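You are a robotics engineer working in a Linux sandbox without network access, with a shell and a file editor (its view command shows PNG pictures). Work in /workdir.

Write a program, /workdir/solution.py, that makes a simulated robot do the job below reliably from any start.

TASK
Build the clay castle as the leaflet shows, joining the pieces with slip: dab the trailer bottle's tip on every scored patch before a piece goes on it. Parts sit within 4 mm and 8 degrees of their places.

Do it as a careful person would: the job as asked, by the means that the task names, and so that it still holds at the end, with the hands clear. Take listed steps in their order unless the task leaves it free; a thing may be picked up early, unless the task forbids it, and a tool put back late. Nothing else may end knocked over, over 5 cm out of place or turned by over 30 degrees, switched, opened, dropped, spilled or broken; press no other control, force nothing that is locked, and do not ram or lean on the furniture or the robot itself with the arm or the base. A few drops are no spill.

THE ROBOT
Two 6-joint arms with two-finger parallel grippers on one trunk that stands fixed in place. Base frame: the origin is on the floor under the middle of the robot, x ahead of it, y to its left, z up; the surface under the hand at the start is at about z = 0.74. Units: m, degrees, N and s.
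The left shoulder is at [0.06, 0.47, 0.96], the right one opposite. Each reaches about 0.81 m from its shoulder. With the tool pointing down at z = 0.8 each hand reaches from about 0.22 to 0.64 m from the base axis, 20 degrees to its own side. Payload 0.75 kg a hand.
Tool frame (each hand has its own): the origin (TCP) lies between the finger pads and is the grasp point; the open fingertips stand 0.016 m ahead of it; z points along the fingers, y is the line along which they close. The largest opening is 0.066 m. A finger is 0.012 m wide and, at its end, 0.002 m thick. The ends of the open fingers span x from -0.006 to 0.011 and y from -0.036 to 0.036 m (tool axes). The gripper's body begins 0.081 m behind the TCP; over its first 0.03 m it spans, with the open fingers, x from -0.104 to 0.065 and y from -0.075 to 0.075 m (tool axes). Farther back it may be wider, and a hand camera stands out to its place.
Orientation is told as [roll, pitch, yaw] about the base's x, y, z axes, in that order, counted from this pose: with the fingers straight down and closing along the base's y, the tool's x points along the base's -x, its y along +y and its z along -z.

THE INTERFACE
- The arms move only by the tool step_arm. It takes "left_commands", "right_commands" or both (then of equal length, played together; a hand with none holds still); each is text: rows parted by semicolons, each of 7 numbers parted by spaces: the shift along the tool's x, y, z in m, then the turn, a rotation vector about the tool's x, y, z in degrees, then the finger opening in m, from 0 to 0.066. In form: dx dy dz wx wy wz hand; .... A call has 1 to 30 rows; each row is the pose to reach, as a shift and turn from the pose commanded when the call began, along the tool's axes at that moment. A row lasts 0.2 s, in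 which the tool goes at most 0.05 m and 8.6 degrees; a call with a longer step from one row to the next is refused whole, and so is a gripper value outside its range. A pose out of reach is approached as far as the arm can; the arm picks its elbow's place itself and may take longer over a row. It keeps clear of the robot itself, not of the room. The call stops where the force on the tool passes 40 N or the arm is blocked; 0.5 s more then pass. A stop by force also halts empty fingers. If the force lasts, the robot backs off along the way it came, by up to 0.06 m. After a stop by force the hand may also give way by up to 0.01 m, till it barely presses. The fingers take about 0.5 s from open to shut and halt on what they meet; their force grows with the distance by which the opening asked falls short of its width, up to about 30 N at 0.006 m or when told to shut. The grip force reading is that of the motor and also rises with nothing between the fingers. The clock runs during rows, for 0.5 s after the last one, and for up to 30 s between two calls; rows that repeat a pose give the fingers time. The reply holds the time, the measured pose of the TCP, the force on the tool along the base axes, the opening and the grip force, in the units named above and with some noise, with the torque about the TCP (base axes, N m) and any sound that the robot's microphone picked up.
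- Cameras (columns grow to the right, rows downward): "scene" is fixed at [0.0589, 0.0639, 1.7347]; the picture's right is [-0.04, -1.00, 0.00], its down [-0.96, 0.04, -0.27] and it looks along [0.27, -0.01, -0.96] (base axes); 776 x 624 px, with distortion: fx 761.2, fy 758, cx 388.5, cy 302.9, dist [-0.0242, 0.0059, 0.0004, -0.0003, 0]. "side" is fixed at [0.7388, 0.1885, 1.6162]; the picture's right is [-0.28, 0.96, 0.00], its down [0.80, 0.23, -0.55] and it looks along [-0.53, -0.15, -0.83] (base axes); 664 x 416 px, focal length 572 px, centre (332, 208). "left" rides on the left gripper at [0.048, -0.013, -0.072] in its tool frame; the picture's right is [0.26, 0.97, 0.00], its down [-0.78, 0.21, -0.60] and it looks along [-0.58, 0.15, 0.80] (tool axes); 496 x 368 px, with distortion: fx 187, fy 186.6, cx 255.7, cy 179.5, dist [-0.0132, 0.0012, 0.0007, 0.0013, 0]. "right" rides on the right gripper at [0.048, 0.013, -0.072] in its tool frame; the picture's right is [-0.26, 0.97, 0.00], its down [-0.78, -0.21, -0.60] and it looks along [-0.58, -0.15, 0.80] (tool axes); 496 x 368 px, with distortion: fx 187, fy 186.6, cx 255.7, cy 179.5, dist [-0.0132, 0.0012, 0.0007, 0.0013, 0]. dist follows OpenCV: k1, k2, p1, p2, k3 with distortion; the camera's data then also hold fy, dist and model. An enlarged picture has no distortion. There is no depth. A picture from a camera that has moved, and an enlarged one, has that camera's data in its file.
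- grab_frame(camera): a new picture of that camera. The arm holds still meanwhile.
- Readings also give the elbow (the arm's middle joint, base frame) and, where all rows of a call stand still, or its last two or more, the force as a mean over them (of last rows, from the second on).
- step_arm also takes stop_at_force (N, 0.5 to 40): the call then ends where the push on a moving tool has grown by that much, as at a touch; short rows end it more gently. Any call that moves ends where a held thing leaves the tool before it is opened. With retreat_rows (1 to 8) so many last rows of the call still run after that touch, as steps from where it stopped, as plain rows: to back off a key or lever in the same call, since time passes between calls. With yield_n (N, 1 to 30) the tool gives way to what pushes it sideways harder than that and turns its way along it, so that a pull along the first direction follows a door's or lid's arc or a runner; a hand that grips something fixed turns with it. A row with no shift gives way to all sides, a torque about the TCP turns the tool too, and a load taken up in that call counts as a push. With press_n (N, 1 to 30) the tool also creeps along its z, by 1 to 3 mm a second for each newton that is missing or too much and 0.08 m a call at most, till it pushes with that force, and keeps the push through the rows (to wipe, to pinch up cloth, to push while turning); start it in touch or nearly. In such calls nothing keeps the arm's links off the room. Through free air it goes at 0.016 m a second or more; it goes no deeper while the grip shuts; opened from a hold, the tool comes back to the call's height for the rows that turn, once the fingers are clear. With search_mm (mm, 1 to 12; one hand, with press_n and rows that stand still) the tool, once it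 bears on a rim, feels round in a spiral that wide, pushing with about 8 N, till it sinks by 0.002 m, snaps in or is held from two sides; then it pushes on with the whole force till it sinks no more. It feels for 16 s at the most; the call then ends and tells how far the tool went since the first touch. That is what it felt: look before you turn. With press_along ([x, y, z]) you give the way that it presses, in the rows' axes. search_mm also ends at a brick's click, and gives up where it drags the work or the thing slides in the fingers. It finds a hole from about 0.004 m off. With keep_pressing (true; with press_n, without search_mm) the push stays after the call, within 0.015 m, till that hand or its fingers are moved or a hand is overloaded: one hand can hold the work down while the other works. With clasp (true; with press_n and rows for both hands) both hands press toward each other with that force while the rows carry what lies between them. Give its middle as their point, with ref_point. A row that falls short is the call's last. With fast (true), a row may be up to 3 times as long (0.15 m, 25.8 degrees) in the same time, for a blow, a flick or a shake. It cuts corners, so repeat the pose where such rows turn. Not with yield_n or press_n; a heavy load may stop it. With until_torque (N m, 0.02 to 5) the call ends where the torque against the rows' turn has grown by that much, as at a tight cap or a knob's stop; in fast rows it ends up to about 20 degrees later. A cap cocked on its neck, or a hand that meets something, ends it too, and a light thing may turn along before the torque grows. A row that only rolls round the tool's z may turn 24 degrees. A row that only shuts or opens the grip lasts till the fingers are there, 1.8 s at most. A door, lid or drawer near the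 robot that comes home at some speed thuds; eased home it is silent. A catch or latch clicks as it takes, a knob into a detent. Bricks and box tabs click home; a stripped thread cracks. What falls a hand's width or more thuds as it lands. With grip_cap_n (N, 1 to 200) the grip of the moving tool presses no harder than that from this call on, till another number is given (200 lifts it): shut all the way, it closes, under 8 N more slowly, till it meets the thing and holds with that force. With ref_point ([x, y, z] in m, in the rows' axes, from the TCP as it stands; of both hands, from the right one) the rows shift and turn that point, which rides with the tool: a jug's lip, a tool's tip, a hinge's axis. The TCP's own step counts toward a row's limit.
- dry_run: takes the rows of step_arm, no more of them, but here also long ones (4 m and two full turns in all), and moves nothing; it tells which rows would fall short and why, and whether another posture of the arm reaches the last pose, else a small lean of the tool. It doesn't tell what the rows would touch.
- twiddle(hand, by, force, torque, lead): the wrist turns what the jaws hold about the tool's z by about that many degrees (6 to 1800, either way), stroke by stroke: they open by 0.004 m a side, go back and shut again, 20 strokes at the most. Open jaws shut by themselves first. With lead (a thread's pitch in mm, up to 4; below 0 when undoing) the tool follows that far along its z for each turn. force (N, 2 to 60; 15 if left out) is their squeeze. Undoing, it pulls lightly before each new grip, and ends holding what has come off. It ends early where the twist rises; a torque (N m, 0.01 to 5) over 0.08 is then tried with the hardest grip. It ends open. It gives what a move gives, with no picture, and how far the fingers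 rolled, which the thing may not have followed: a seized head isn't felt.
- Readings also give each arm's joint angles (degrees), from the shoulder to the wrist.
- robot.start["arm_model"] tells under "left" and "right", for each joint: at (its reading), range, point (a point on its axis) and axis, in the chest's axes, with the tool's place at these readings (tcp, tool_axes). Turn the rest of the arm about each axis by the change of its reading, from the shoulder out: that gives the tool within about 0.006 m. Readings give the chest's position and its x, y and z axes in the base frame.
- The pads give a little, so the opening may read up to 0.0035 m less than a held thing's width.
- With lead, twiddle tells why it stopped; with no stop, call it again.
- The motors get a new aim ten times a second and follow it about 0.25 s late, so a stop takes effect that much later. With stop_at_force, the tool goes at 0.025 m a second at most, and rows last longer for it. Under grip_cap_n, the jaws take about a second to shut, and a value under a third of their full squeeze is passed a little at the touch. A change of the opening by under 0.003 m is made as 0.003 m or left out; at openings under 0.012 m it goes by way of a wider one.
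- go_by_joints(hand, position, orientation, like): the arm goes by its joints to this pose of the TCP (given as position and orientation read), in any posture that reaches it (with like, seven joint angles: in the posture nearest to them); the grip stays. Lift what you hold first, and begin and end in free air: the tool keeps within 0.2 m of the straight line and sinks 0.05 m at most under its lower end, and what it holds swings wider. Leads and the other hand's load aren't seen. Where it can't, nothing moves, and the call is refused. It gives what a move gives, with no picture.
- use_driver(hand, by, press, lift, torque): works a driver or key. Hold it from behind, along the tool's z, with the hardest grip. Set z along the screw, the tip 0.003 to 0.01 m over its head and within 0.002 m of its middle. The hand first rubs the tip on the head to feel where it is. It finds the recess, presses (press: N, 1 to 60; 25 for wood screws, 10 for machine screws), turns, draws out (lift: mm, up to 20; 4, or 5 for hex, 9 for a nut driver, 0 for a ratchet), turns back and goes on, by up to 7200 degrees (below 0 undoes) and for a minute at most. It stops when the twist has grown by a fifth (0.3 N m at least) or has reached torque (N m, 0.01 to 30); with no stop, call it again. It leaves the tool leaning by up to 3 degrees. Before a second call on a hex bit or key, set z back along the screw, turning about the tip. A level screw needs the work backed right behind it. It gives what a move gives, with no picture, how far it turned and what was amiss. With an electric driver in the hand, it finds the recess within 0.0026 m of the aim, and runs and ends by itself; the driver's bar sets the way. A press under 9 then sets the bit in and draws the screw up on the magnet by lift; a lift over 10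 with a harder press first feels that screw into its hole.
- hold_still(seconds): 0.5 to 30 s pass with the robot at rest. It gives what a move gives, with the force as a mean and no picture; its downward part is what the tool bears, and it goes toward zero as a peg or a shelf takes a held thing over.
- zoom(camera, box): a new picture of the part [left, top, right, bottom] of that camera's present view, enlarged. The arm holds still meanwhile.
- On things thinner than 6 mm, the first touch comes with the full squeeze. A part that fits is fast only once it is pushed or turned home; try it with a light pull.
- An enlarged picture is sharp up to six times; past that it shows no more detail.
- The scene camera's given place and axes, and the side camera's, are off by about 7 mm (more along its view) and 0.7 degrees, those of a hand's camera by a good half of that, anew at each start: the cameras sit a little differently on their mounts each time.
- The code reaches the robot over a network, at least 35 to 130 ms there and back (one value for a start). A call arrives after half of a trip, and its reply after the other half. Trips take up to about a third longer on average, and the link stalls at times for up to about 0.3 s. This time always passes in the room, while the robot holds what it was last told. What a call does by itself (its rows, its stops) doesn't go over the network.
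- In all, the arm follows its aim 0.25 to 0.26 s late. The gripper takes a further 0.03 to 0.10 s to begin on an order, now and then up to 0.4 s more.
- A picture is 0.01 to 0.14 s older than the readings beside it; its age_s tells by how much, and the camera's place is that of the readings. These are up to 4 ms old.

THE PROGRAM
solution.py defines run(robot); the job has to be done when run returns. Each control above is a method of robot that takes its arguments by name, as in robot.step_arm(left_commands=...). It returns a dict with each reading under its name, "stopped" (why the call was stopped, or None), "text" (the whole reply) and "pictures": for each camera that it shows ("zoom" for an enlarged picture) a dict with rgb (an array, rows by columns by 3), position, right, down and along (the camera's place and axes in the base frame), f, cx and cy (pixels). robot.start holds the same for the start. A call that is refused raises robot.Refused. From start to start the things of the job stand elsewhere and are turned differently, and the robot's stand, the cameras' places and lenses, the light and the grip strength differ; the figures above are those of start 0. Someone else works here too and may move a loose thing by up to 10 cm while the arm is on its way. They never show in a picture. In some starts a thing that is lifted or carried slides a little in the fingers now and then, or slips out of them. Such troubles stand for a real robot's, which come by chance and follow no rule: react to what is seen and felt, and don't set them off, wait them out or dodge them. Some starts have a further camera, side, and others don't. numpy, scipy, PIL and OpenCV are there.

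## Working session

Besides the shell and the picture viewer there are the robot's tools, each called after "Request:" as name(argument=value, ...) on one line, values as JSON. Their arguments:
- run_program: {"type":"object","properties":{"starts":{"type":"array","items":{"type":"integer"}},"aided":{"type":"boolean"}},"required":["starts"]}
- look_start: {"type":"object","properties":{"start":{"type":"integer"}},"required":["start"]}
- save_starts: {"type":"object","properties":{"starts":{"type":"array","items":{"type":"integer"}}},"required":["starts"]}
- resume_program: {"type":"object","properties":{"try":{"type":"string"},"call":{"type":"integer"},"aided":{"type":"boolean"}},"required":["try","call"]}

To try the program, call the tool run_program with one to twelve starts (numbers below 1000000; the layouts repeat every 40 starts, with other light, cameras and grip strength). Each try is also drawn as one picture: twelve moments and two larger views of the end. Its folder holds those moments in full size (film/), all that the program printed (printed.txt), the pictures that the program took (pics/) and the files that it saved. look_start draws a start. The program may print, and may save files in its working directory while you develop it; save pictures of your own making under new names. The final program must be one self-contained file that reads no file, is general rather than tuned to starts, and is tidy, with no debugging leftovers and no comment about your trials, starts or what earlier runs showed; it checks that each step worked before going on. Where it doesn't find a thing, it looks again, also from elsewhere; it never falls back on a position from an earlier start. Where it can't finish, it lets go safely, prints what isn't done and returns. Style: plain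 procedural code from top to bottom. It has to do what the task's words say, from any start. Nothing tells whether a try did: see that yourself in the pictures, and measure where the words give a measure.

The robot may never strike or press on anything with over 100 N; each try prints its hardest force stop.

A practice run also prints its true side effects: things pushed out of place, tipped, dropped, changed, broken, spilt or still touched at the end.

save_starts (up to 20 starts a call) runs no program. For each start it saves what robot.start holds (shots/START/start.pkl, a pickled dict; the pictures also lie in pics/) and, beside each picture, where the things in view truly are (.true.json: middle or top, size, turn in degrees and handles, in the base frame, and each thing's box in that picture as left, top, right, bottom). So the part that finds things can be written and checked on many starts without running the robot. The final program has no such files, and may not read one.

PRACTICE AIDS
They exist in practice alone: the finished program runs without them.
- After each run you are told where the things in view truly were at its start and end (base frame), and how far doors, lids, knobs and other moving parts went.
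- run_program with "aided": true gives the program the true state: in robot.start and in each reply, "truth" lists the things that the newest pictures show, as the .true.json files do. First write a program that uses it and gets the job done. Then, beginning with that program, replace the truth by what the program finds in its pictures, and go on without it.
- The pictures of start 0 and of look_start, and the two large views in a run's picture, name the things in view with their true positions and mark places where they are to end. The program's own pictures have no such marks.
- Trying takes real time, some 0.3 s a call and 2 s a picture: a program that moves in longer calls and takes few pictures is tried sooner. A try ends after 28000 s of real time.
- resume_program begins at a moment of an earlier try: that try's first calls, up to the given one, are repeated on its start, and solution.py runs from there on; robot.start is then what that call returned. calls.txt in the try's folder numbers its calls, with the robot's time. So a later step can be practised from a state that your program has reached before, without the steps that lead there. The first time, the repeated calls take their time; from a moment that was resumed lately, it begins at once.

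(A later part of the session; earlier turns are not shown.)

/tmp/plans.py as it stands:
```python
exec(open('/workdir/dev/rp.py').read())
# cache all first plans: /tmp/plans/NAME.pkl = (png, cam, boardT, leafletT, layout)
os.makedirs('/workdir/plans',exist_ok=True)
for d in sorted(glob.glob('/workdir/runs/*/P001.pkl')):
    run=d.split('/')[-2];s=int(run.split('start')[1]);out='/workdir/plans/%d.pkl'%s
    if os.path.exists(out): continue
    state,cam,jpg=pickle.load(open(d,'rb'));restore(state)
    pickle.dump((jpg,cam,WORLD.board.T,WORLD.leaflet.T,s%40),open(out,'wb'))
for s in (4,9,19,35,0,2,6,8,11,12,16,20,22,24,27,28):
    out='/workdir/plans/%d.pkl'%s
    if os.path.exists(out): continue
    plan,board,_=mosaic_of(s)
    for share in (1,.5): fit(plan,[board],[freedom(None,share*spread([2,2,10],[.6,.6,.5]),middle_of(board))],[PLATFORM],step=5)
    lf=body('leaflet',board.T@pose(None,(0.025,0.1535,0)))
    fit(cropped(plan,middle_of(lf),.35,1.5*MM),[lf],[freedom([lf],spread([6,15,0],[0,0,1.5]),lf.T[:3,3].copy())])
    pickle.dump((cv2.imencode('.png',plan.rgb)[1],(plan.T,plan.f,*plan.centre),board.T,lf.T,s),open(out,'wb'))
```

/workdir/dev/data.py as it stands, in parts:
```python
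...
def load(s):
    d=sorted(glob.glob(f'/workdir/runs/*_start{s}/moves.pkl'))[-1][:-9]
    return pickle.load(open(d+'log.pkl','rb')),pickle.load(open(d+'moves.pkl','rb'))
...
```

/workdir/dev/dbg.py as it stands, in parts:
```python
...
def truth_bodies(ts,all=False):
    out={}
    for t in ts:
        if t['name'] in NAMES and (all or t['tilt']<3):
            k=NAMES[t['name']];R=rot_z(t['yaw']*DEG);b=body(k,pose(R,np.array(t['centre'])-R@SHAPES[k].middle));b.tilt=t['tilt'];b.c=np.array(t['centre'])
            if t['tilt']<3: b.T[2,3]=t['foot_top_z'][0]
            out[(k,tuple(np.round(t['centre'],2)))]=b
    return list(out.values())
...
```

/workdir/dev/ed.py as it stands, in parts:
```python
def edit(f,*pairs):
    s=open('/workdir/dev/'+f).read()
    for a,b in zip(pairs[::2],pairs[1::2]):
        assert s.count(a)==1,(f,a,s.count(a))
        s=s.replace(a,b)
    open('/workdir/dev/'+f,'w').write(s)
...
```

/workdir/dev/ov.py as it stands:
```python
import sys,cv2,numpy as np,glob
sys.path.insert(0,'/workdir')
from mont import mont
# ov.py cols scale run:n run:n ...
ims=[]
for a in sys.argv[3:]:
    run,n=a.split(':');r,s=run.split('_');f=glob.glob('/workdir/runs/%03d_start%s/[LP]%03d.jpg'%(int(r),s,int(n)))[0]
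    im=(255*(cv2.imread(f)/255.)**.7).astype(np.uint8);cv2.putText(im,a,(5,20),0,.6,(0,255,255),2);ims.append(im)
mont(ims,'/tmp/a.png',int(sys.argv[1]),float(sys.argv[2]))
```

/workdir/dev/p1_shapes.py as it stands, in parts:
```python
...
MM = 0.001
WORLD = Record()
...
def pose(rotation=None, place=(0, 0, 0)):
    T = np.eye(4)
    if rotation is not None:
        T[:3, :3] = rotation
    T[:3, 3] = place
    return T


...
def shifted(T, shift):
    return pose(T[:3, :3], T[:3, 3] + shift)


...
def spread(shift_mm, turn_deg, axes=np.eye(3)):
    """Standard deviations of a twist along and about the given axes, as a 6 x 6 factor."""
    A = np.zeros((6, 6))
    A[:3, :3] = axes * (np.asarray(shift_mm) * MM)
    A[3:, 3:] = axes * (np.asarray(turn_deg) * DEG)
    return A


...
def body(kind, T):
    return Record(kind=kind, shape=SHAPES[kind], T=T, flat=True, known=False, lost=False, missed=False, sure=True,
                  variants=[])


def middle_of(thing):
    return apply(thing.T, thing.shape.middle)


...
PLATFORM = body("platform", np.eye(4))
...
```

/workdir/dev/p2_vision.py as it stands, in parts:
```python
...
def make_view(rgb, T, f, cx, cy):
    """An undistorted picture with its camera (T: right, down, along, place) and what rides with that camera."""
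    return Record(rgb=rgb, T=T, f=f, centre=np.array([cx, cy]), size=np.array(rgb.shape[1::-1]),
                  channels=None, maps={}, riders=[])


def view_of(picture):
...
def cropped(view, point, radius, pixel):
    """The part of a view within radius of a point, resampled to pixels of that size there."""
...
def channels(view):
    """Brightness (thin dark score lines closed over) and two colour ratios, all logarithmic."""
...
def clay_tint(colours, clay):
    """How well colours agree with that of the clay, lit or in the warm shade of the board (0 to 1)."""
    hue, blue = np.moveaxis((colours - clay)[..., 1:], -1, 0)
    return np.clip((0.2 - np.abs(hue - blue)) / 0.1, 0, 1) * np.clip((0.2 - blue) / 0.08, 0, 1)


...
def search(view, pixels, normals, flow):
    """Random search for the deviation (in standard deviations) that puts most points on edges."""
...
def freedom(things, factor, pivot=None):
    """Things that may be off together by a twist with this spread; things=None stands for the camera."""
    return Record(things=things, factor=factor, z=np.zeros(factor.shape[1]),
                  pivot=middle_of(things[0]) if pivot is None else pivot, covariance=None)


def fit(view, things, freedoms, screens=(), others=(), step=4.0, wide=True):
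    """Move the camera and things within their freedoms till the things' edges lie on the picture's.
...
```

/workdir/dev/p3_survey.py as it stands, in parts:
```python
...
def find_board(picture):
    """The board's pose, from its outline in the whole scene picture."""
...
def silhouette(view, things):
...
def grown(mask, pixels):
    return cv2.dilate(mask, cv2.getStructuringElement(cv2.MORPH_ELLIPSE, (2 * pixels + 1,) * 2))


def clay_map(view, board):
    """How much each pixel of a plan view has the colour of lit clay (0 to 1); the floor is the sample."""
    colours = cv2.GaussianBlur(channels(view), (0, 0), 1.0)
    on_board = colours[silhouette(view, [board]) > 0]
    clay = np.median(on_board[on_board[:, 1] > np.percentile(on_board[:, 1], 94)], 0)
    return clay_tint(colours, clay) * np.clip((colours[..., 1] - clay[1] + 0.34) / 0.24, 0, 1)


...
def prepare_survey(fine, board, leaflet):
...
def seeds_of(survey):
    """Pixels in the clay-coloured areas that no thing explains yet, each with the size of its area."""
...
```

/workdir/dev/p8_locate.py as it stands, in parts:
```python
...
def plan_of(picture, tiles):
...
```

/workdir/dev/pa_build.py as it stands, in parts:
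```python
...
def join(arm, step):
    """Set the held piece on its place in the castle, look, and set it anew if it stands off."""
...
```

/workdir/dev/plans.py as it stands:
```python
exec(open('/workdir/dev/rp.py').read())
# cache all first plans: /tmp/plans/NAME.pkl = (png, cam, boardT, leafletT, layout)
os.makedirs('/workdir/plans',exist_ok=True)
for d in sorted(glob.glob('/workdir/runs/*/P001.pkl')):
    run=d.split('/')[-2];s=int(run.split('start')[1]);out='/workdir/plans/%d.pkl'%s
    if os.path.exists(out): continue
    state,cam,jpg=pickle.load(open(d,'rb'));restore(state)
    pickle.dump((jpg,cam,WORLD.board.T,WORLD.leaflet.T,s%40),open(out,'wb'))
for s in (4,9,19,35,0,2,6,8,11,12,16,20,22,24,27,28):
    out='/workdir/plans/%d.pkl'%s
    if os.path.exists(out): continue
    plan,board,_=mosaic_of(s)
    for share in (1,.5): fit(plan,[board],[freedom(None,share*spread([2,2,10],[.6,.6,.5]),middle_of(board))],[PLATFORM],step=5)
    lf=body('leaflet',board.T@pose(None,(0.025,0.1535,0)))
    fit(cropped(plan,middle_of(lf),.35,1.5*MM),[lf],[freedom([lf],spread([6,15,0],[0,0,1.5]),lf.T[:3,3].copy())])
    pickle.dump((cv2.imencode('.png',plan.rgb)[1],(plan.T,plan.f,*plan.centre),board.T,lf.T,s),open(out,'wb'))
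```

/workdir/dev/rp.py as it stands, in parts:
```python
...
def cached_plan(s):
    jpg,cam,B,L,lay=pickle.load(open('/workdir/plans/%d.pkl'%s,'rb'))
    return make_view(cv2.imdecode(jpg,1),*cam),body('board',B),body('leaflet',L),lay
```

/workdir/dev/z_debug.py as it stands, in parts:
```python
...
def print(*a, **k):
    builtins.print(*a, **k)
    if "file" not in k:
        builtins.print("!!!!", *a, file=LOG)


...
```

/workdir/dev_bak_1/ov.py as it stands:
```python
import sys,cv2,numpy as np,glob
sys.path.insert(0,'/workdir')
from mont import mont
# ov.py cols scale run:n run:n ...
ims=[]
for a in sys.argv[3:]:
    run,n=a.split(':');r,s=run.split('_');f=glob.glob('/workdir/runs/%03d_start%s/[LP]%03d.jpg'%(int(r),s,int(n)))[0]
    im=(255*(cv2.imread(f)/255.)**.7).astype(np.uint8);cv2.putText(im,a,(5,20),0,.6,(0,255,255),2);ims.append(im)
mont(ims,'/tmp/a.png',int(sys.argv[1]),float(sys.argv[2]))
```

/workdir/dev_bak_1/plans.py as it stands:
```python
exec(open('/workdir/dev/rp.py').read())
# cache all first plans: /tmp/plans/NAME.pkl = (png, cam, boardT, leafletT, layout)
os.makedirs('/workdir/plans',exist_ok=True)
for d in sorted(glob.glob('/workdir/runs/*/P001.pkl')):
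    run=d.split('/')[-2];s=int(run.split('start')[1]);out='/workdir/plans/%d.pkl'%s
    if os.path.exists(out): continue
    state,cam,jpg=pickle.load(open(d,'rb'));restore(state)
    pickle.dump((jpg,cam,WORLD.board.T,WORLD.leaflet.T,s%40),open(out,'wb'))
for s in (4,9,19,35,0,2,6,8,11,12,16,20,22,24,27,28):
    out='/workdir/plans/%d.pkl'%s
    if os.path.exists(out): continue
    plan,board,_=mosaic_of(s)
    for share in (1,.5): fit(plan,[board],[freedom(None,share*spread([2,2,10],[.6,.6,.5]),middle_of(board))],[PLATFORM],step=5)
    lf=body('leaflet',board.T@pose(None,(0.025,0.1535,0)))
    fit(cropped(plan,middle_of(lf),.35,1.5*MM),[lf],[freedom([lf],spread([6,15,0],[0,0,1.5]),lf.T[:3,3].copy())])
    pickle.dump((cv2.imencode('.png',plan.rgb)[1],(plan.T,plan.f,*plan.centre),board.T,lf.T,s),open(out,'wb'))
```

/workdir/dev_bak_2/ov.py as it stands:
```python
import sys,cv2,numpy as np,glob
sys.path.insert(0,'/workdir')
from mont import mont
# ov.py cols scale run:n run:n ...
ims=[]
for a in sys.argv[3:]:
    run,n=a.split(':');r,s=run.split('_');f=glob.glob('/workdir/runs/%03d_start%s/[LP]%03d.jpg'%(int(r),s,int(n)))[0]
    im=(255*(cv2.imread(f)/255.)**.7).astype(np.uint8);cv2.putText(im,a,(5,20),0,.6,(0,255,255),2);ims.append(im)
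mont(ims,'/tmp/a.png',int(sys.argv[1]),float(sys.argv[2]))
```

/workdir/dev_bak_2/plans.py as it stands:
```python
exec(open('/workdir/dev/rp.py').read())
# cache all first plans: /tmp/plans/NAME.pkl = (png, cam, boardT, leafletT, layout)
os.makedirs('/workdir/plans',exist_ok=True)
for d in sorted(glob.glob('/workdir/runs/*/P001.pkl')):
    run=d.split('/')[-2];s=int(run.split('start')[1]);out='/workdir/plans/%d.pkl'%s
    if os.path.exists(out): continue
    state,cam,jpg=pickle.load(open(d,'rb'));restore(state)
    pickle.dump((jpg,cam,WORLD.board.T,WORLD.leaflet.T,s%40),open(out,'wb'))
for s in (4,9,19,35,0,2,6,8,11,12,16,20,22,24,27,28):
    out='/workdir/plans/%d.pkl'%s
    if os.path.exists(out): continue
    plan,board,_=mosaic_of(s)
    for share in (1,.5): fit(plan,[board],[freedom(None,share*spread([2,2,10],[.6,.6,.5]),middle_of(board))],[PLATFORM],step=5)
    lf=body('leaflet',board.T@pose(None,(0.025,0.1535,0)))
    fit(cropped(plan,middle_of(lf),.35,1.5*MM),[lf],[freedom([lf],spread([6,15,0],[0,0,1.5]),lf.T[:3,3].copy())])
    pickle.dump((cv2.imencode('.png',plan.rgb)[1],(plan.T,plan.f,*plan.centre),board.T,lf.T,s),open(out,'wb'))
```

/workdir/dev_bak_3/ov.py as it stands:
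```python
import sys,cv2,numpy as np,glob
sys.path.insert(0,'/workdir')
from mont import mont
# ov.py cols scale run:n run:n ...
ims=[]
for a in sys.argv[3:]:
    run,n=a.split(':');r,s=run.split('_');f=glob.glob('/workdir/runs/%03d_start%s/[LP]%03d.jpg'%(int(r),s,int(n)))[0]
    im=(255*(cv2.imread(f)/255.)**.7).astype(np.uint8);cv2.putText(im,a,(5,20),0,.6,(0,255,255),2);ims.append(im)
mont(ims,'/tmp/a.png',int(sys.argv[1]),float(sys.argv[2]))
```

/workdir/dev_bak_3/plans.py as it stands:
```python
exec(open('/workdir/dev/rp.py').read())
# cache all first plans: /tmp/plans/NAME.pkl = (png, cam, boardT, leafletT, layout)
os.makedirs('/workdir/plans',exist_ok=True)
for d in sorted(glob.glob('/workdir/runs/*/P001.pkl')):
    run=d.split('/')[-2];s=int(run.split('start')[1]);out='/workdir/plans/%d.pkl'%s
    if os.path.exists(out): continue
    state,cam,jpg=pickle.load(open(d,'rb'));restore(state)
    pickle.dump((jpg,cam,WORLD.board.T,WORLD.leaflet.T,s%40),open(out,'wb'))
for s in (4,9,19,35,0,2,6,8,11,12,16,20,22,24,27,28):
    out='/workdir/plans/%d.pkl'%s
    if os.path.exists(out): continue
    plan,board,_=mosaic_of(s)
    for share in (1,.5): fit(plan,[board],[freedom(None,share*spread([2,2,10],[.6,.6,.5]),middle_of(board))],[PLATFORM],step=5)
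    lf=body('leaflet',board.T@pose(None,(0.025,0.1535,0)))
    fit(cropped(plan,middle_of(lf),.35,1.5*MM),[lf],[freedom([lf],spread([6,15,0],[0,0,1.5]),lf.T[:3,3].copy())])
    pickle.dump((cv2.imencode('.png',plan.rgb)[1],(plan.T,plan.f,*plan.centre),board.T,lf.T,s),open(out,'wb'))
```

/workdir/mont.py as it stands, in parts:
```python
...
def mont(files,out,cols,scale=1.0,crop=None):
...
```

```bash
cd /workdir; export OMP_NUM_THREADS=1; python3 dev/plans.py; ls plans | wc -l; cp -r dev dev_bak_4; cat mont.py
```

```text
49
import sys,cv2,numpy as np
def mont(files,out,cols,scale=1.0,crop=None):
    ims=[]
    for f in files:
        im=cv2.imread(f) if isinstance(f,str) else f
        if im is None: im=np.zeros((100,100,3),np.uint8)
        if crop: im=im[crop[1]:crop[3],crop[0]:crop[2]]
        if scale!=1: im=cv2.resize(im,None,fx=scale,fy=scale,interpolation=cv2.INTER_AREA if scale<1 else cv2.INTER_CUBIC)
        ims.append(im)
    h=max(i.shape[0] for i in ims);w=max(i.shape[1] for i in ims)
    rows=(len(ims)+cols-1)//cols
    M=np.zeros((rows*h,cols*w,3),np.uint8)
    for k,i in enumerate(ims):
        M[k//cols*h:k//cols*h+i.shape[0],k%cols*w:k%cols*w+i.shape[1]]=i
    cv2.imwrite(out,M)
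```

```bash
cd /workdir && export OMP_NUM_THREADS=1; cat > dev/plans_lo.py <<'E'
exec(open('/workdir/dev/rp.py').read())
os.makedirs('/workdir/plans_lo',exist_ok=True)
def one(s):
    out='/workdir/plans_lo/%d.pkl'%s
    if os.path.exists(out): return
    st=pickle.load(open('/workdir/shots/%d/start.pkl'%s,'rb'));raw=view_of(st['pictures']['scene'])
    board=WORLD.board=find_board(raw);plan=plan_of(raw,[])
    for share in (1,.5): m=fit(plan,[board],[freedom(None,share*spread([2,2,10],[.6,.6,.5]),middle_of(board))],[PLATFORM],step=5)
    lf=body('leaflet',board.T@pose(None,(0.025,0.1535,0)))
    fit(cropped(plan,middle_of(lf),.35,1.5*MM),[lf],[freedom([lf],spread([6,15,0],[0,0,1.5]),lf.T[:3,3].copy())])
    pickle.dump((cv2.imencode('.jpg',plan.rgb,[cv2.IMWRITE_JPEG_QUALITY,97,cv2.IMWRITE_JPEG_SAMPLING_FACTOR,cv2.IMWRITE_JPEG_SAMPLING_FACTOR_444])[1],(plan.T,plan.f,*plan.centre),board.T,lf.T,s%40),open(out,'wb'))
    if m<.5: print(s,m)
from multiprocessing import Pool
Pool(2).map(one,sorted(int(d) for d in os.listdir('/workdir/shots')),1)
E
time python3 dev/plans_lo.py
cat > /tmp/d2.py <<'E'
exec(open('/workdir/dev/rp.py').read())
rows=[]
for dr in ('plans','plans_lo'):
  for f in sorted(os.listdir('/workdir/'+dr)):
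    jpg,cam,B,L,lay=pickle.load(open('/workdir/%s/%s'%(dr,f),'rb'));plan=make_view(cv2.imdecode(jpg,1),*cam);b=body('board',B)
    S=prepare_survey(plan,b,body('leaflet',L));m=silhouette(S.coarse,[b])>0
    rows.append((S.clay[m].mean(),dr,f,np.dstack([S.clay*255]*3).astype(np.uint8)[110:400,120:800],S.coarse.rgb[110:400,120:800,::-1]))
rows.sort(key=lambda r:-r[0]);print([(round(float(r[0]),2),r[2][:-4]) for r in rows[:14]+rows[-6:]])
mont([x for r in rows[:8]+rows[-2:] for x in r[3:]],'/tmp/a.png',4,.62)
E
python3 /tmp/d2.py
```

```text
21 0.4609337
1011 0.4937127
34 0.48276028
1034 0.36907053
[(0.39, '10'), (0.33, '19'), (0.33, '1030'), (0.32, '34'), (0.31, '1021'), (0.31, '39'), (0.31, '7'), (0.31, '20'), (0.31, '1013'), (0.3, '23'), (0.29, '18'), (0.29, '1004'), (0.28, '2'), (0.28, '13'), (0.17, '1003'), (0.17, '12'), (0.17, '1015'), (0.16, '5'), (0.15, '32'), (0.12, '1005')]
real	0m40.111s
user	1m11.252s
sys	0m6.471s
```

View /tmp/a.png

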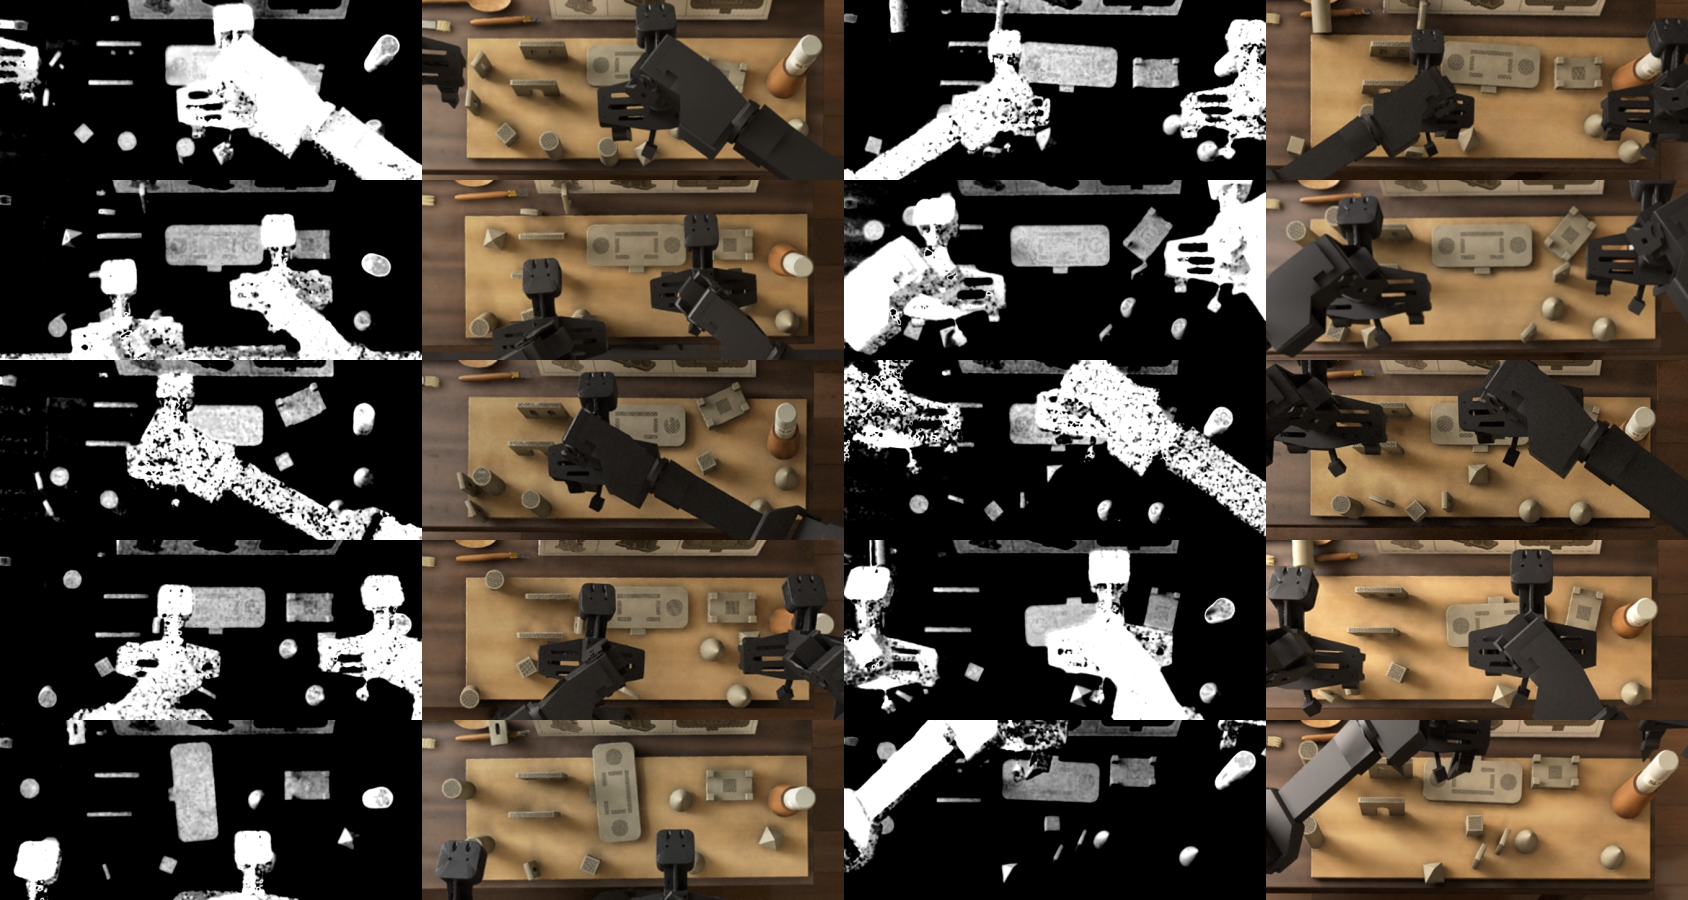

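```bash
cd /workdir && export OMP_NUM_THREADS=1; rm -rf plans_lo dev/plans_lo.py; cat > /tmp/d2.py <<'E'
exec(open('/workdir/dev/rp.py').read())
TA=json.load(open('/workdir/truth_all.json'))
rows=[]
for f in sorted(os.listdir('/workdir/plans')):
    plan,b,l,lay=cached_plan(int(f[:-4]))
    S=prepare_survey(plan,b,l);view=S.coarse
    colours=cv2.GaussianBlur(channels(view),(0,0),1.0);m=silhouette(view,[b])
    ob=colours[m>0];clay=np.median(ob[ob[:,1]>np.percentile(ob[:,1],94)],0)
    TB=truth_bodies(TA[str(lay)],True);tb=[t for t in TB if t.kind=='board'][0]
    for t in TB:
        if t is not tb: t.T=shifted(t.T,(b.T[:3,3]-tb.T[:3,3])*[1,1,0])
    P=silhouette(view,[t for t in TB if t is not tb])
    bare=(cv2.erode(m,np.ones((9,9),np.uint8))>0)&(grown(P,10)==0)
    h=colours[...,1]-clay[1];bl=colours[...,2]-clay[2]
    tops=[np.percentile(h[silhouette(view,[t])>0],80) for t in TB if t.kind not in('board','stand','bottle') and t.tilt<3]
    rows.append((np.percentile(h[bare],99),f[:-4],np.percentile(h[bare],[50,90,99]),np.percentile(bl[bare],[50,90,99]),np.sort(tops)[[0,1,-1]],S.clay[bare].mean()))
rows.sort(key=lambda r:-r[0])
for r in rows[:9]+rows[24:26]+rows[-3:]: print(r[1],*[np.round(x,2) for x in r[2:]])
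print(np.sort([r[4][0] for r in rows])[:10])
E
python3 /tmp/d2.py
```

```text
Traceback (most recent call last):
  File "/tmp/d2.py", line 9, in <module>
    TB=truth_bodies(TA[str(lay)],True);tb=[t for t in TB if t.kind=='board'][0]
                                          ~~~~~~~~~~~~~~~~~~~~~~~~~~~~~~~~~~^^^
IndexError: list index out of range
```

```bash
cd /workdir && export OMP_NUM_THREADS=1; sed -i "s/tb=\[t for t in TB if t.kind=='board'\]\[0\]/tb=([t for t in TB if t.kind=='board']+[b])[0]/" /tmp/d2.py; python3 /tmp/d2.py
```

```text
40 [-0.4  -0.32  0.07] [-0.29 -0.23  0.07] [-0.28 -0.27 -0.02] 0.04
12 [-0.54 -0.39  0.02] [-0.51 -0.46  0.02] [-0.22 -0.22 -0.11] 0.04
70 [-0.4  -0.28 -0.05] [-0.27 -0.23 -0.03] [-0.31 -0.25 -0.01] 0.06
0 [-0.41 -0.36 -0.05] [-0.29 -0.25  0.01] [-0.06 -0.04  0.06] 0.01
2 [-0.38 -0.22 -0.17] [-0.28 -0.24 -0.21] [-0.04 -0.03  0.07] 0.11
56 [-0.39 -0.24 -0.18] [-0.26 -0.23 -0.21] [-0.07 -0.05  0.03] 0.08
65 [-0.41 -0.24 -0.18] [-0.29 -0.25 -0.22] [-0.07 -0.04  0.07] 0.1
67 [-0.42 -0.24 -0.18] [-0.28 -0.24 -0.22] [-0.07 -0.04  0.05] 0.09
45 [-0.43 -0.26 -0.19] [-0.31 -0.25 -0.22] [-0.04 -0.04  0.08] 0.07
50 [-0.42 -0.33 -0.22] [-0.29 -0.25 -0.22] [-0.05 -0.04  0.07] 0.03
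71 [-0.41 -0.29 -0.22] [-0.29 -0.24 -0.22] [-0.04 -0.03  0.04] 0.05
19 [-0.41 -0.33 -0.26] [-0.29 -0.25 -0.22] [-0.06 -0.06  0.05] 0.02
53 [-0.44 -0.35 -0.26] [-0.3  -0.24 -0.2 ] [-0.12 -0.11  0.03] 0.01
75 [-0.41 -0.32 -0.27] [-0.28 -0.25 -0.23] [-0.04 -0.03  0.01] 0.02
[-0.369 -0.313 -0.275 -0.221 -0.151 -0.124 -0.118 -0.114 -0.114 -0.106]
```

```bash
cd /workdir && export OMP_NUM_THREADS=1; cat dev/ed.py; cd dev; python3 - <<'E'
from ed import *
edit('p3_survey.py','''    """How much each pixel of a plan view has the colour of lit clay (0 to 1); the floor is the sample."""
    colours = cv2.GaussianBlur(channels(view), (0, 0), 1.0)
    on_board = colours[silhouette(view, [board]) > 0]
    clay = np.median(on_board[on_board[:, 1] > np.percentile(on_board[:, 1], 94)], 0)
    return clay_tint(colours, clay) * np.clip((colours[..., 1] - clay[1] + 0.34) / 0.24, 0, 1)
''','''    """How much each pixel of a plan view has the colour of lit clay rather than that of the board around it
    (0 to 1); the castle's floor is the sample."""
    colours, inside = cv2.GaussianBlur(channels(view), (0, 0), 1.0), silhouette(view, [board]) > 0
    clay = np.median(colours[inside & (colours[..., 1] > np.percentile(colours[inside, 1], 94))], 0)
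    hue = colours[..., 1] - clay[1]
    wood = inside & (hue < -0.13)
    around = cv2.GaussianBlur(hue * wood, (0, 0), 9) / (cv2.GaussianBlur(np.float32(wood), (0, 0), 9) + 1e-3)
    least = np.where(grown(np.uint8(wood), 4), np.clip(around + 0.06, -0.34, -0.17), -0.34)
    return clay_tint(colours, clay) * np.clip((hue - least) / np.maximum(-0.1 - least, 0.1), 0, 1)
''')
E
cat > /tmp/d3.py <<'E'
exec(open('/workdir/dev/rp.py').read())
ims=[]
for s in (65,2,56,67,45,53):
    plan,b,l,lay=cached_plan(s)
    S=prepare_survey(plan,b,l)
    im=np.dstack([S.clay*255]*3).astype(np.uint8); im[S.barred>0]//=3
    for p,a in seeds_of(S): cv2.circle(im,tuple(int(n) for n in p),3,(0,0,255),-1)
    ims.append(im[90:400,90:800])
mont(ims,'/tmp/a.png',2,1)
E
python3 /tmp/d3.py
```

```text
def edit(f,*pairs):
    s=open('/workdir/dev/'+f).read()
    for a,b in zip(pairs[::2],pairs[1::2]):
        assert s.count(a)==1,(f,a,s.count(a))
        s=s.replace(a,b)
    open('/workdir/dev/'+f,'w').write(s)
def between(f,a,b=None):
    s=open('/workdir/dev/'+f).read();i=s.index(a);return s[i:s.index(b,i) if b else None]
```

View /tmp/a.png

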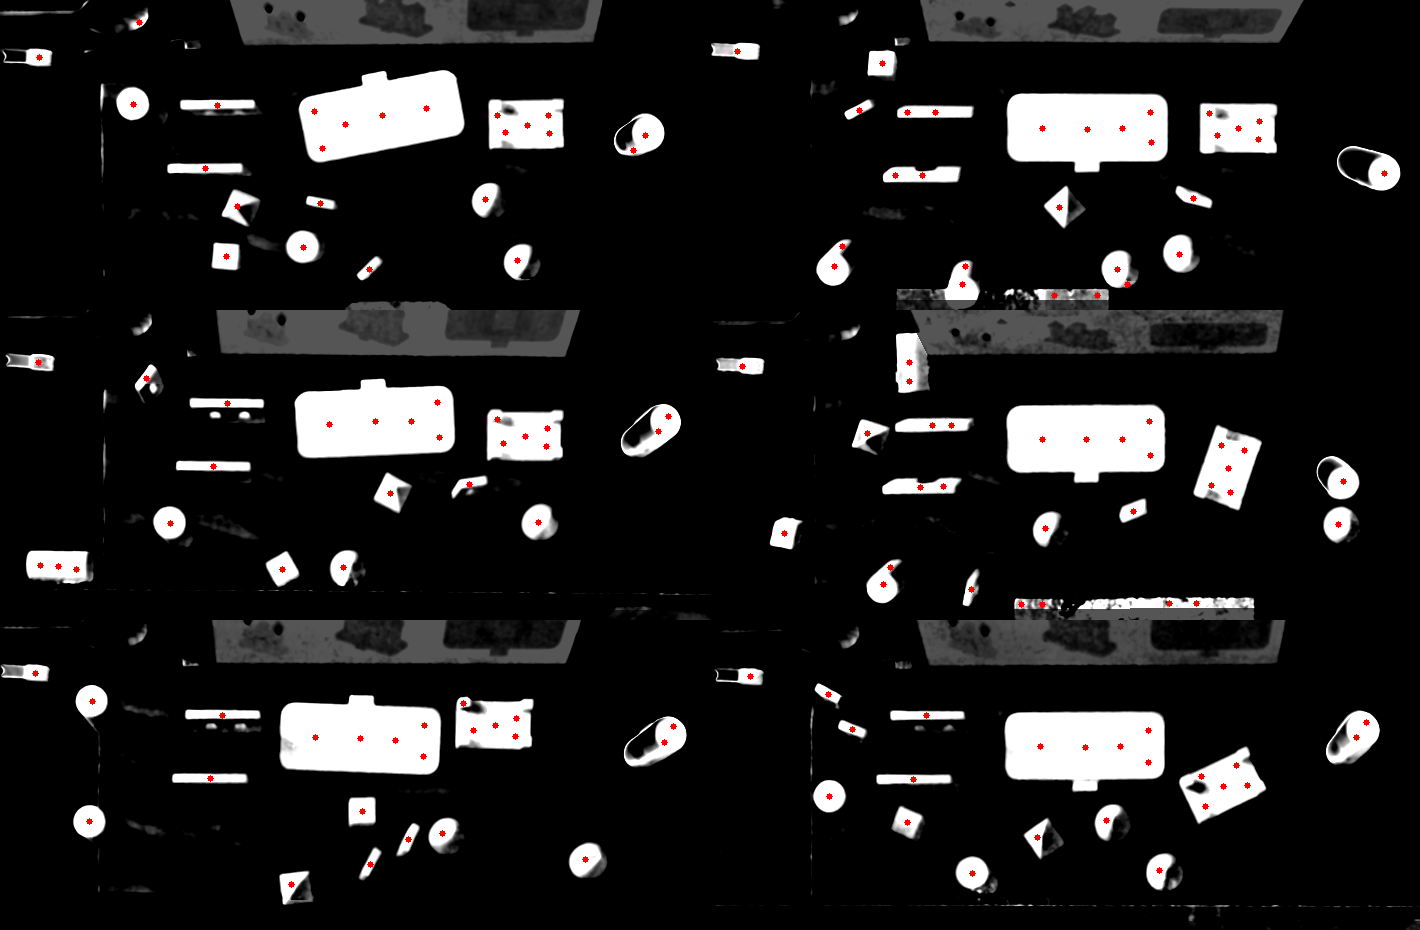

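```bash
cd /workdir && export OMP_NUM_THREADS=1; (python3 dev/dettest.py > /tmp/det.txt 2>&1 &) ; grep -n '!!!!' runs/036_start71/log.txt | cut -c1-200; awk '{t=$2+0; if ($1=="[" && t>=195 && t<=330) print}' runs/036_start71/log.txt | grep -v "settle miss" | cut -c1-250 | head -60
```

```text
83:!!!! 239 s: the window wall cannot be set down there as it is held
102:!!!! 273 s: the left hand lost its hold
[  196 c98 p40] L29 r q0.90/0.82 0.1s tool[ 0. -0.3 0.3][ 0.1 -0.1 -0. ] floor(232,0.84,0.76)[ 0.1 0.2 -0. ][-0.  0. -0.1] held(261)[ 0.  0.2 -0.1][-0.2 0. -0.3] true-mine [-5.2 -0.3  0.2]
[  198 c100 p41] L30 r q0.87/1.06 0.1s tool[ 0.1 -0.  0. ][ 0. -0. 0.] held(280)[0. 0. 0.1][0. 0. 0.1] true-mine [-4.8  0.4 -0.4]
[  200 c101 p41]     settle touch miss [0.1 0. 1.2][-0.2 -0.1 0.1] F [0.4, -0.3, 1.2]
[  203 c102 p41]     settle touch miss [0.4 1. 0.9][-0.1 0.1 0.1] F [0.3, -0.3, 1.9]
[  206 c103 p41]     settle touch miss [ 0.1 -0.3 1. ][-0.2 0. -0. ] F [0.0, -0.6, 3.4]
[  209 c106 p42] L31 r q0.89/0.97 0.2s tool[-0.3 0.3 0.2][0. 0. 0.] held(292)[-0. -0. -0.][ 0. -0. 0.] true-mine [-5.2 -0.3 -0.6]
[  209 c106 p42] put_down bottle on stand
[  215 c108 p43] L32 r q0.86/0.86 0.1s tool[ 0. -0.1 0. ][ 0. -0.  0.1] stand(75,0.88,0.78)[-0.2 0.1 -0. ][0. 0. 0.] held(263)[ 0.5 -0.1 -0.2][0.1 0.2 0. ] true-mine [-0.2  1.   0.8]
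[  218 c110 p44] L33 r q0.85/0.85 0.1s tool[0.1 0.1 0.2][ 0. -0. 0.] stand(82,0.87,0.78)[-0.1 -0. -0. ][ 0. -0. 0.] held(263)[-0.  0.1 -0. ][-0. -0. -0.] true-mine [-0.7  0.9 -0.1]
[  221 c111 p44]     settle touch miss [-0.1 0.1 2.8][0.2 0.2 0.1] F [1.3, 2.6, 7.8]
[  221 c111 p44]   touch_down -> 0.3 0.0s
[  222 c113 p44]     fingers 62.4 -> 62.5
[  224 c114 p44] pick window wall left tilt 30 at [489.9 163.2 748. ] cost 3.4
[  234 c117 p45] L34 l q0.81 0.1s tool[ 0.3 0.4 -0.5][-0.2 -0.2 0.1] window wall(287,0.87,0.53)[-0.1 0.6 0. ][0. 0.1 0.4]
[  237 c119 p45]     fingers 0.0 -> 9.1
[  239 c120 p45] join window wall
[  239 c120 p45] recover 
[  244 c132 p55] P35 0.4s lost [] tipped [('bottle', 0), ('turret', 64), ('short wall', 1), ('tower', 2)] unknown []
[  244 c132 p55] put_down window wall on board
[  252 c134 p56] L36 l q0.90/0.99 0.2s tool[-0.2 0.1 0.6][ 0.1 0. -0.1] held(291)[ 7.8 -0.4 10.4][ 0.1 0.4 -0.1] true-mine [-0.3 -0.9 -1.1]
[  254 c136 p57] L37 l q0.91/0.97 0.1s tool[ 0.1 0.2 -0.2][ 0. 0. -0.] held(309)[-0.1 0.  0.3][-0.1 -0.5 0. ] true-mine [ 0.2 -0.9 -0.9]
[  257 c137 p57]     settle touch miss [ 1.1 -0.3 3.4][-0.3 0.1 0.4] F [2.0, 2.3, 10.9]
[  257 c137 p57]   touch_down -> 0.9 0.0s
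[  259 c139 p57]     fingers 33.6 -> 34.1
[  260 c140 p57] ROUND ['window wall', 'short wall', 'short wall', 'gate wall']
[  260 c140 p57] pick window wall left tilt 40 at [340.9 197.2 748. ] cost 2.3
[  263 c142 p58] L38 l q0.83 0.1s tool[ 0.1 -0.  0.1][-0.1 -0. -0.1] window wall(284,0.90,0.55)[-1.2 0.1 0. ][ 0.  0. -0.5]
[  269 c145 p58]     fingers 0.0 -> 9.1
[  270 c146 p58] join window wall
[  273 c147 p58] recover 
[  278 c159 p68] P39 3.4s lost [] tipped [('bottle', 0), ('window wall', 90), ('turret', 64), ('short wall', 1), ('tower', 2)] unknown ['window wall']
[  278 c159 p68] ROUND ['window wall', 'short wall', 'short wall', 'gate wall']
[  287 c161 p69] L40 l q0.76 0.5s tool[-0.  0.3 -0.1][0. 0. 0.1] window wall(203,0.78,0.65)[ 50.2 -20.9 -0.1][ -71.5 -164.2  0.1]
[  292 c163 p70] L41 l q0.94 0.1s tool[-0.6 -0.8 -1.1][-0.1 0. -0. ] window wall(209,0.97,0.89)[-1.1 -1.8 -2. ][-0.1 -1.  0.1]
[  292 c163 p70] pick window wall left tilt 40 at [372.  157.7 750.8] cost 16.5
[  303 c166 p71] L42 l q0.75 0.1s tool[-0.7 -1.1 0.9][-0. -0.1 0. ] window wall(366,0.77,0.67)[1.4 1.8 1.2][ 0.1 0. -0.2]
[  306 c168 p72] L43 l q0.71 0.1s tool[0. 0. 0.2][-0. -0. 0.] window wall(391,0.73,0.60)[-0.9 -1.  0.3][-0.  0.8 -0.3]
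[  312 c171 p72]     fingers 0.0 -> 55.1
[  314 c172 p72] put_down window wall on board
[  322 c175 p73] L44 l q0.56/1.00 0.2s tool[ 0.4 0.2 -0.1][-0. 0. 0.] held(446)[-5.2 -0.  2.1][-0.6 0.6 -1.1] true-mine [ 1.5  0.6 -2.1]
[  324 c177 p74] L45 l q0.63/1.01 0.2s tool[-0.  0.2 -0.1][ 0. 0. -0.] held(429)[-2.3 0.6 3.3][-1.4 -0.7 -1.8] true-mine [0.2 0.1 1. ]
[  327 c179 p75] L46 l q0.66/1.00 0.2s tool[ 0.1 -0.2 0. ][-0. 0. -0.] held(428)[-0.2 0.4 0.7][-0.8 -0.1 -0.2] true-mine [-0.   0.5  1.5]
[  330 c180 p75]     settle touch miss [-0.1 -1.2 1.9][ 0.1 -0.1 0.2] F [-1.1, 0.5, 4.5]
[  330 c180 p75]   touch_down -> -0.6 0.0s
```

```bash
cd /workdir && awk '{t=$2+0; if ($1=="[" && t>=330) print}' runs/036_start71/log.txt | grep -n "join window" ; awk '/join window wall/{n++} n==3{print}' runs/036_start71/log.txt | cut -c1-270 | head -36; grep "seats true" runs/036_start71/log.txt | tail -1; cd dev; python3 score.py 36 | cut -c1-250
```

```text
66:[  469 c257 p95] join window wall
[  469 c257 p95] join window wall
[  476 c259 p96] L67 l q0.71/0.63 0.3s tool[ 0.9 0.6 -0. ][-0.1 -0.  0.1] floor(46,1.00,0.35)[ 0.3 -0.5 0. ][-0. -0.  0.1] held(254)[ 0.1 -0.1 -0.9][-0.7 -0.7 -0.1] true-mine [-0.2 -1.   0.3]
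[  478 c260 p96]     settle miss [ 0. 3. -4.][ 0.7 -0.2 0.4] F [1.1, -1.6, 1.5]
[  478 c261 p97] L68 l q0.72/1.05 0.1s tool[-0.2 -0.  0.1][ 0. 0. -0.] held(254)[-0.1 0.  0. ][ 0. -0.1 0.1] true-mine [-0.  -1.3  0.4]
[  481 c262 p97]     settle miss [ 0.2 -0.8 -0.6][-0.1 0.1 -0.1] F [1.1, 0.5, 0.7]
[  481 c263 p98] L69 l q0.71/1.05 0.1s tool[-0.2 -0.  0.4][-0. 0. 0.] held(254)[ 0.1 0. -0. ][0. 0.1 0. ] true-mine [ 0.1 -2.2 -0.2]
[  484 c264 p98]     settle miss [ 0.4 0.7 -1. ][0.2 0.1 0.1] F [0.2, 0.4, 1.9]
[  484 c265 p99] L70 l q0.70/1.04 0.1s tool[ 0.4 -0.1 -0.1][ 0. -0.1 -0. ] held(254)[-0. -0.  0.1][ 0.1 0. -0. ] true-mine [-0.  -1.6 -0.4]
[  486 c266 p99]     settle touch miss [ 1. -1.7 3.7][-0.4 -0.2 0.1] F [1.2, -0.7, 2.8]
[  486 c266 p99]   touch_down -> 1.2 0.0s
[  489 c267 p99]     settle touch miss [ 0.1 -2.5 3.7][-0.3 0.2 -0.2] F [0.2, -0.2, 4.0]
[  489 c267 p99]   touch_down -> 1.2 0.0s
[  491 c268 p99]     settle touch miss [ 1.9 -1.2 3.3][-0.5 -0.3 0. ] F [2.5, -0.7, 3.0]
[  491 c268 p99]   touch_down -> 0.8 0.0s
[  493 c269 p99]     settle touch miss [ 2.2 -0.9 3.6][-0.5 0.  0.1] F [1.7, -1.1, 2.4]
[  493 c269 p99]   touch_down -> 1.1 0.0s
[  495 c271 p99]     fingers 33.6 -> 33.3
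[  495 c272 p100] L71 l q0.58 0.4s tool[-0.1 -0.2 -0.1][-0. -0. 0.] window wall(210,0.88,0.35)[ 0.2 -0.4 0. ][-0. 0. 0.] floor(73,0.87,0.30)[-0. -0.2 0. ][ 0.  0. -0.1] true-mine [-0.5 -1.9  0.6]
[  497 c274 p101] L72 l q0.63 0.3s tool[-0.2 0.3 -0.1][-0.  0. -0.1] window wall(156,0.82,0.35)[0.1 0. 0. ][ 0. 0. -0.] floor(43,1.00,0.43)[ 0.3 -0. -0. ][-0. 0. -0.] true-mine [-0.3 -2.   0.6]
[  497 c274 p101] measure_castle -1
[  502 c276 p102] L73 l q0.81 0.1s tool[-0.2 0. -0.4][-0.1 -0.2 -0. ] floor(414,0.83,0.74)[-0.3 0.1 -0. ][ 0.  0.1 -0.1]
[  502 c276 p102]    seats true-mine  win 1.2 -0.6
[  502 c276 p102] measure_castle 1
[  504 c278 p103] L74 l q0.88 0.1s tool[-0.1 -0.3 -0. ][ 0.  0.1 -0. ] floor(462,0.90,0.78)[0.1 0.4 0. ][-0. -0. -0.]
[  504 c278 p103]    seats true-mine  win 0.7 -0.5
[  504 c278 p103] pick short wall left tilt 30 at [359.8  89.1 748. ] cost 1.1
[  513 c280 p103]     settle miss [-3.1 -1.2 0.4][0.2 0.6 0.4] F [0.6, -1.2, 2.2]
[  513 c281 p104] L75 l q0.82 0.1s tool[ 0.2 -0.2 0.3][ 0.1 -0.1 -0.1] short wall(192,0.84,0.70)[0.1 0.1 0. ][-0.1 -0. -0. ]
[  516 c282 p104]     settle miss [ 0.5 1.2 -1.5][-0.2 0.3 -0. ] F [1.3, -0.3, 2.3]
[  518 c283 p104]     settle miss [-0.3 -0.1 -0.4][ 0. -0.1 0.2] F [1.4, -1.0, 2.0]
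[  519 c284 p104]     fingers 0.0 -> 9.4
[  520 c285 p104] join short wall
[  524 c287 p105] L76 l q0.80/0.87 0.1s tool[ 0.2 0.1 -0.5][-0.1 0.1 0.1] floor(187,0.89,0.80)[ 0. -0.1 0. ][ 0. -0. 0.] held(181)[-0.1 -0.5 0.3][ 0.4 0. -0.7] true-mine [-0.9 -0.   1.3]
[  526 c288 p105]     settle miss [-1.2 0.6 -1.9][ 0.5 0.1 -0.2] F [-1.7, 2.1, 0.6]
[  526 c289 p106] L77 l q0.83/1.01 0.1s tool[ 0. -0.  0.1][-0. 0. -0.] held(175)[ 0. -0. -0.2][-0.1 -0.3 -0.2] true-mine [-0.9  0.4  1.1]
[  530 c290 p106]     settle miss [1.4 0.6 1.7][-0.2 -0.3 0. ] F [1.5, -0.7, 1.0]
[ 1250 c686 p231]    seats true-mine  win 0.2 0.9 sho -0.2 0.9 sho 0.1 1.2 gat -0.1 0.3 roo 0.9 0.9 tur 0.5 0.8 spi 0.6 0.9 tow 0.4 0.9 tow 0.3 0.1 con 0.3 0.3 con -0.1 0.9
036_start65 11 max 255.7 mm 33 deg tilt 0 | gate(37.3,-3.3,0.0) wind(0.3,1.9,0.0) roun(198.2,-55.5,-10.0) cone(-40.2,121.3,-80.0) shor(6.8,172.6,-10.0) roun(42.0,135.5,-10.0) cone(-63.9,199.6,-80.0) batt(-166.4,40.1,-65.0) squa(207.6,128.5,-76.0) pyr
036_start67 11 max 1235.1 mm 20 deg tilt 90 | roun(-143.2,-951.0,-775.0) cone(237.8,-115.9,-80.0) roun(-91.2,-92.7,-27.0) cone(25.4,-113.8,-80.0) batt(0.1,-2.5,-0.0) pyra(-256.9,3.0,-104.0)
036_start68 11 max 3.0 mm 1 deg tilt 1 | shor(2.1,2.1,0.0) roun(-0.6,1.7,1.0) cone(0.4,2.7,1.0) shor(-1.9,-0.1,0.0) roun(-2.2,0.3,0.0)
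036_start69 11 max 2.8 mm 1 deg tilt 2 | shor(0.1,-1.9,1.0) batt(2.1,-1.5,1.0)
036_start70 11 max 2.3 mm 1 deg tilt 1 | roun(-2.2,-0.7,0.0) cone(-1.6,1.7,-0.0) roun(-1.6,-0.3,1.0)
036_start71 11 max 4.0 mm 1 deg tilt 1 | gate(1.0,2.5,0.0) wind(2.0,3.5,0.0) shor(0.0,2.5,0.0) roun(2.3,0.5,1.0) batt(1.0,1.5,-0.0) squa(1.0,1.5,-0.0) pyra(2.0,1.5,-0.0)
036_start75 11 max 2.6 mm 1 deg tilt 1 | shor(0.5,2.6,0.0)
036_start78 11 max 1.8 mm 1 deg tilt 1 | 
036_start84 11 max 2.2 mm 1 deg tilt 1 | shor(-1.2,1.8,0.0) roun(-0.8,1.3,1.0) squa(-2.1,0.5,-0.0)
036_start85 11 max 2.1 mm 2 deg tilt 1 | wind(2.0,-0.4,0.0) roun(-1.5,0.8,1.0)
036_start99 11 max 414.6 mm 28 deg tilt 90 | gate(-203.4,-39.2,-10.0) wind(-80.1,-123.8,-10.0) shor(-102.6,78.3,-17.0) roun(-162.9,-123.8,-10.0) cone(143.1,-103.6,-80.0) shor(-103.1,-181.1,-10.0) roun(-262.4,74.3,-25.0) cone(212.5,-149.0,-80.0) batt(
```

```bash
cd /workdir && python3 dev/ov.py 3 0.85 36_71:67 36_71:68 36_71:70 36_71:71 36_71:72 36_71:73; cat /tmp/det.txt
```

```text
(no output)
```

View /tmp/a.png

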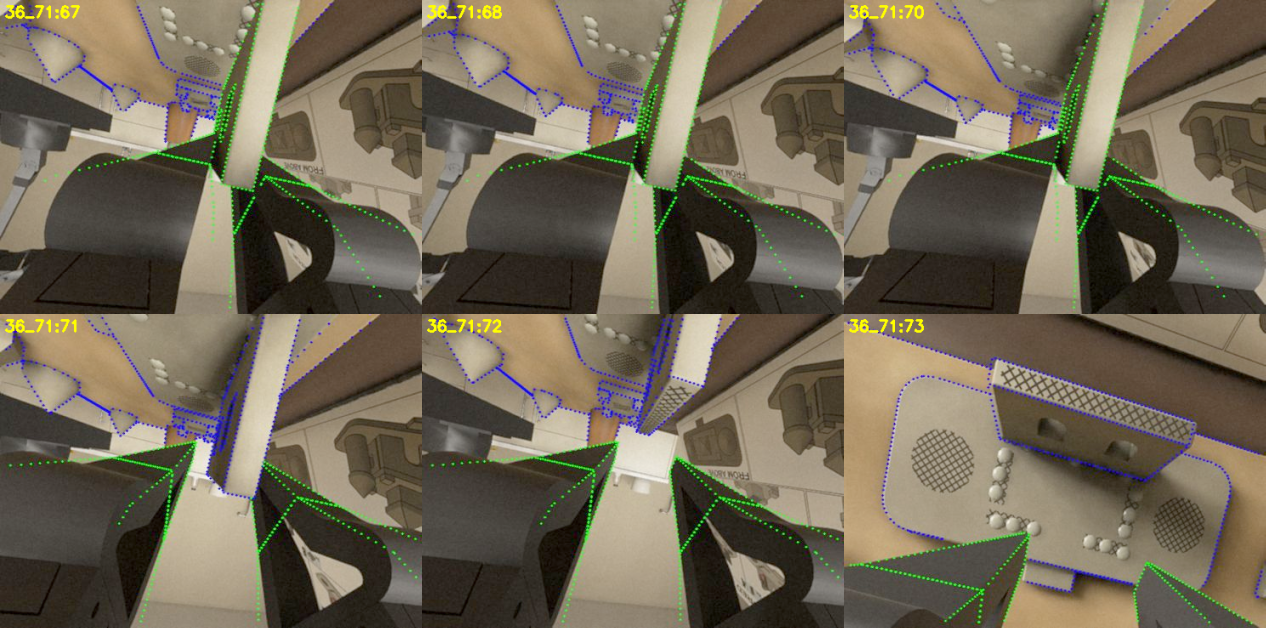

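```bash
cd /workdir && cat > dev/floormove.py <<'E'
import pickle,glob,sys,re,numpy as np
for d in sorted(glob.glob('/workdir/runs/%03d_*'%int(sys.argv[1]))):
    ctx={};cur=''
    for l in open(d+'/log.txt'):
        m=re.search(r'\] (pick|join|put_down|dab_patch|measure_castle|recover|review) ?(\w*)',l)
        if m: cur=m.group(1)[:4]+':'+m.group(2)[:5]
        m=re.search(r'\] L(\d+) ',l)
        if m: ctx[int(m.group(1))]=cur
    last=None;out=[]
    for f in sorted(glob.glob(d+'/L*.pkl')):
        try: tr=pickle.load(open(f,'rb'))[3]
        except Exception: continue
        fl=[t for t in tr if t['name']=='castle floor']
        if not fl: continue
        p=np.r_[np.array(fl[0]['centre'][:2])*1000,fl[0]['yaw']];n=int(f[-7:-4])
        if last is not None and (np.abs(p-last).max()>1.5): out.append('L%d %s %s'%(n,ctx.get(n),(p-last).round().astype(int)))
        last=p
    print(d[-11:],'; '.join(out))
E
python3 dev/floormove.py 36 | cut -c1-600; cat /tmp/det.txt
```

```text
036_start60 
036_start65 
036_start67 L83 join:roof [ 2 -1  1]; L84 join:roof [2 1 0]
036_start68 L46 join:short [-3  3  0]; L54 join:short [-3 -2  0]; L93 join:turre [-3 -2  0]
036_start69 L76 join:gate [-1 -5  0]
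036_start70 
036_start71 
036_start75 L64 join:short [-4 -2 -2]
036_start78 L59 join:short [-1 -3  1]
036_start84 L52 join:short [-3 -3 -1]
036_start85 L36 join:windo [-3 -3  0]; L45 join:short [-2 -2  0]
036_start99 
0 39s [] low [('short wall', 1.22), ('tower', 1.25)]
2 41s [] low [('turret', 1.37), ('tower', 1.39)]
4 29s [] low [('turret', 1.32), ('tower', 1.33)]
6 27s [] low [('tower', 1.34), ('short wall', 1.38)]
```

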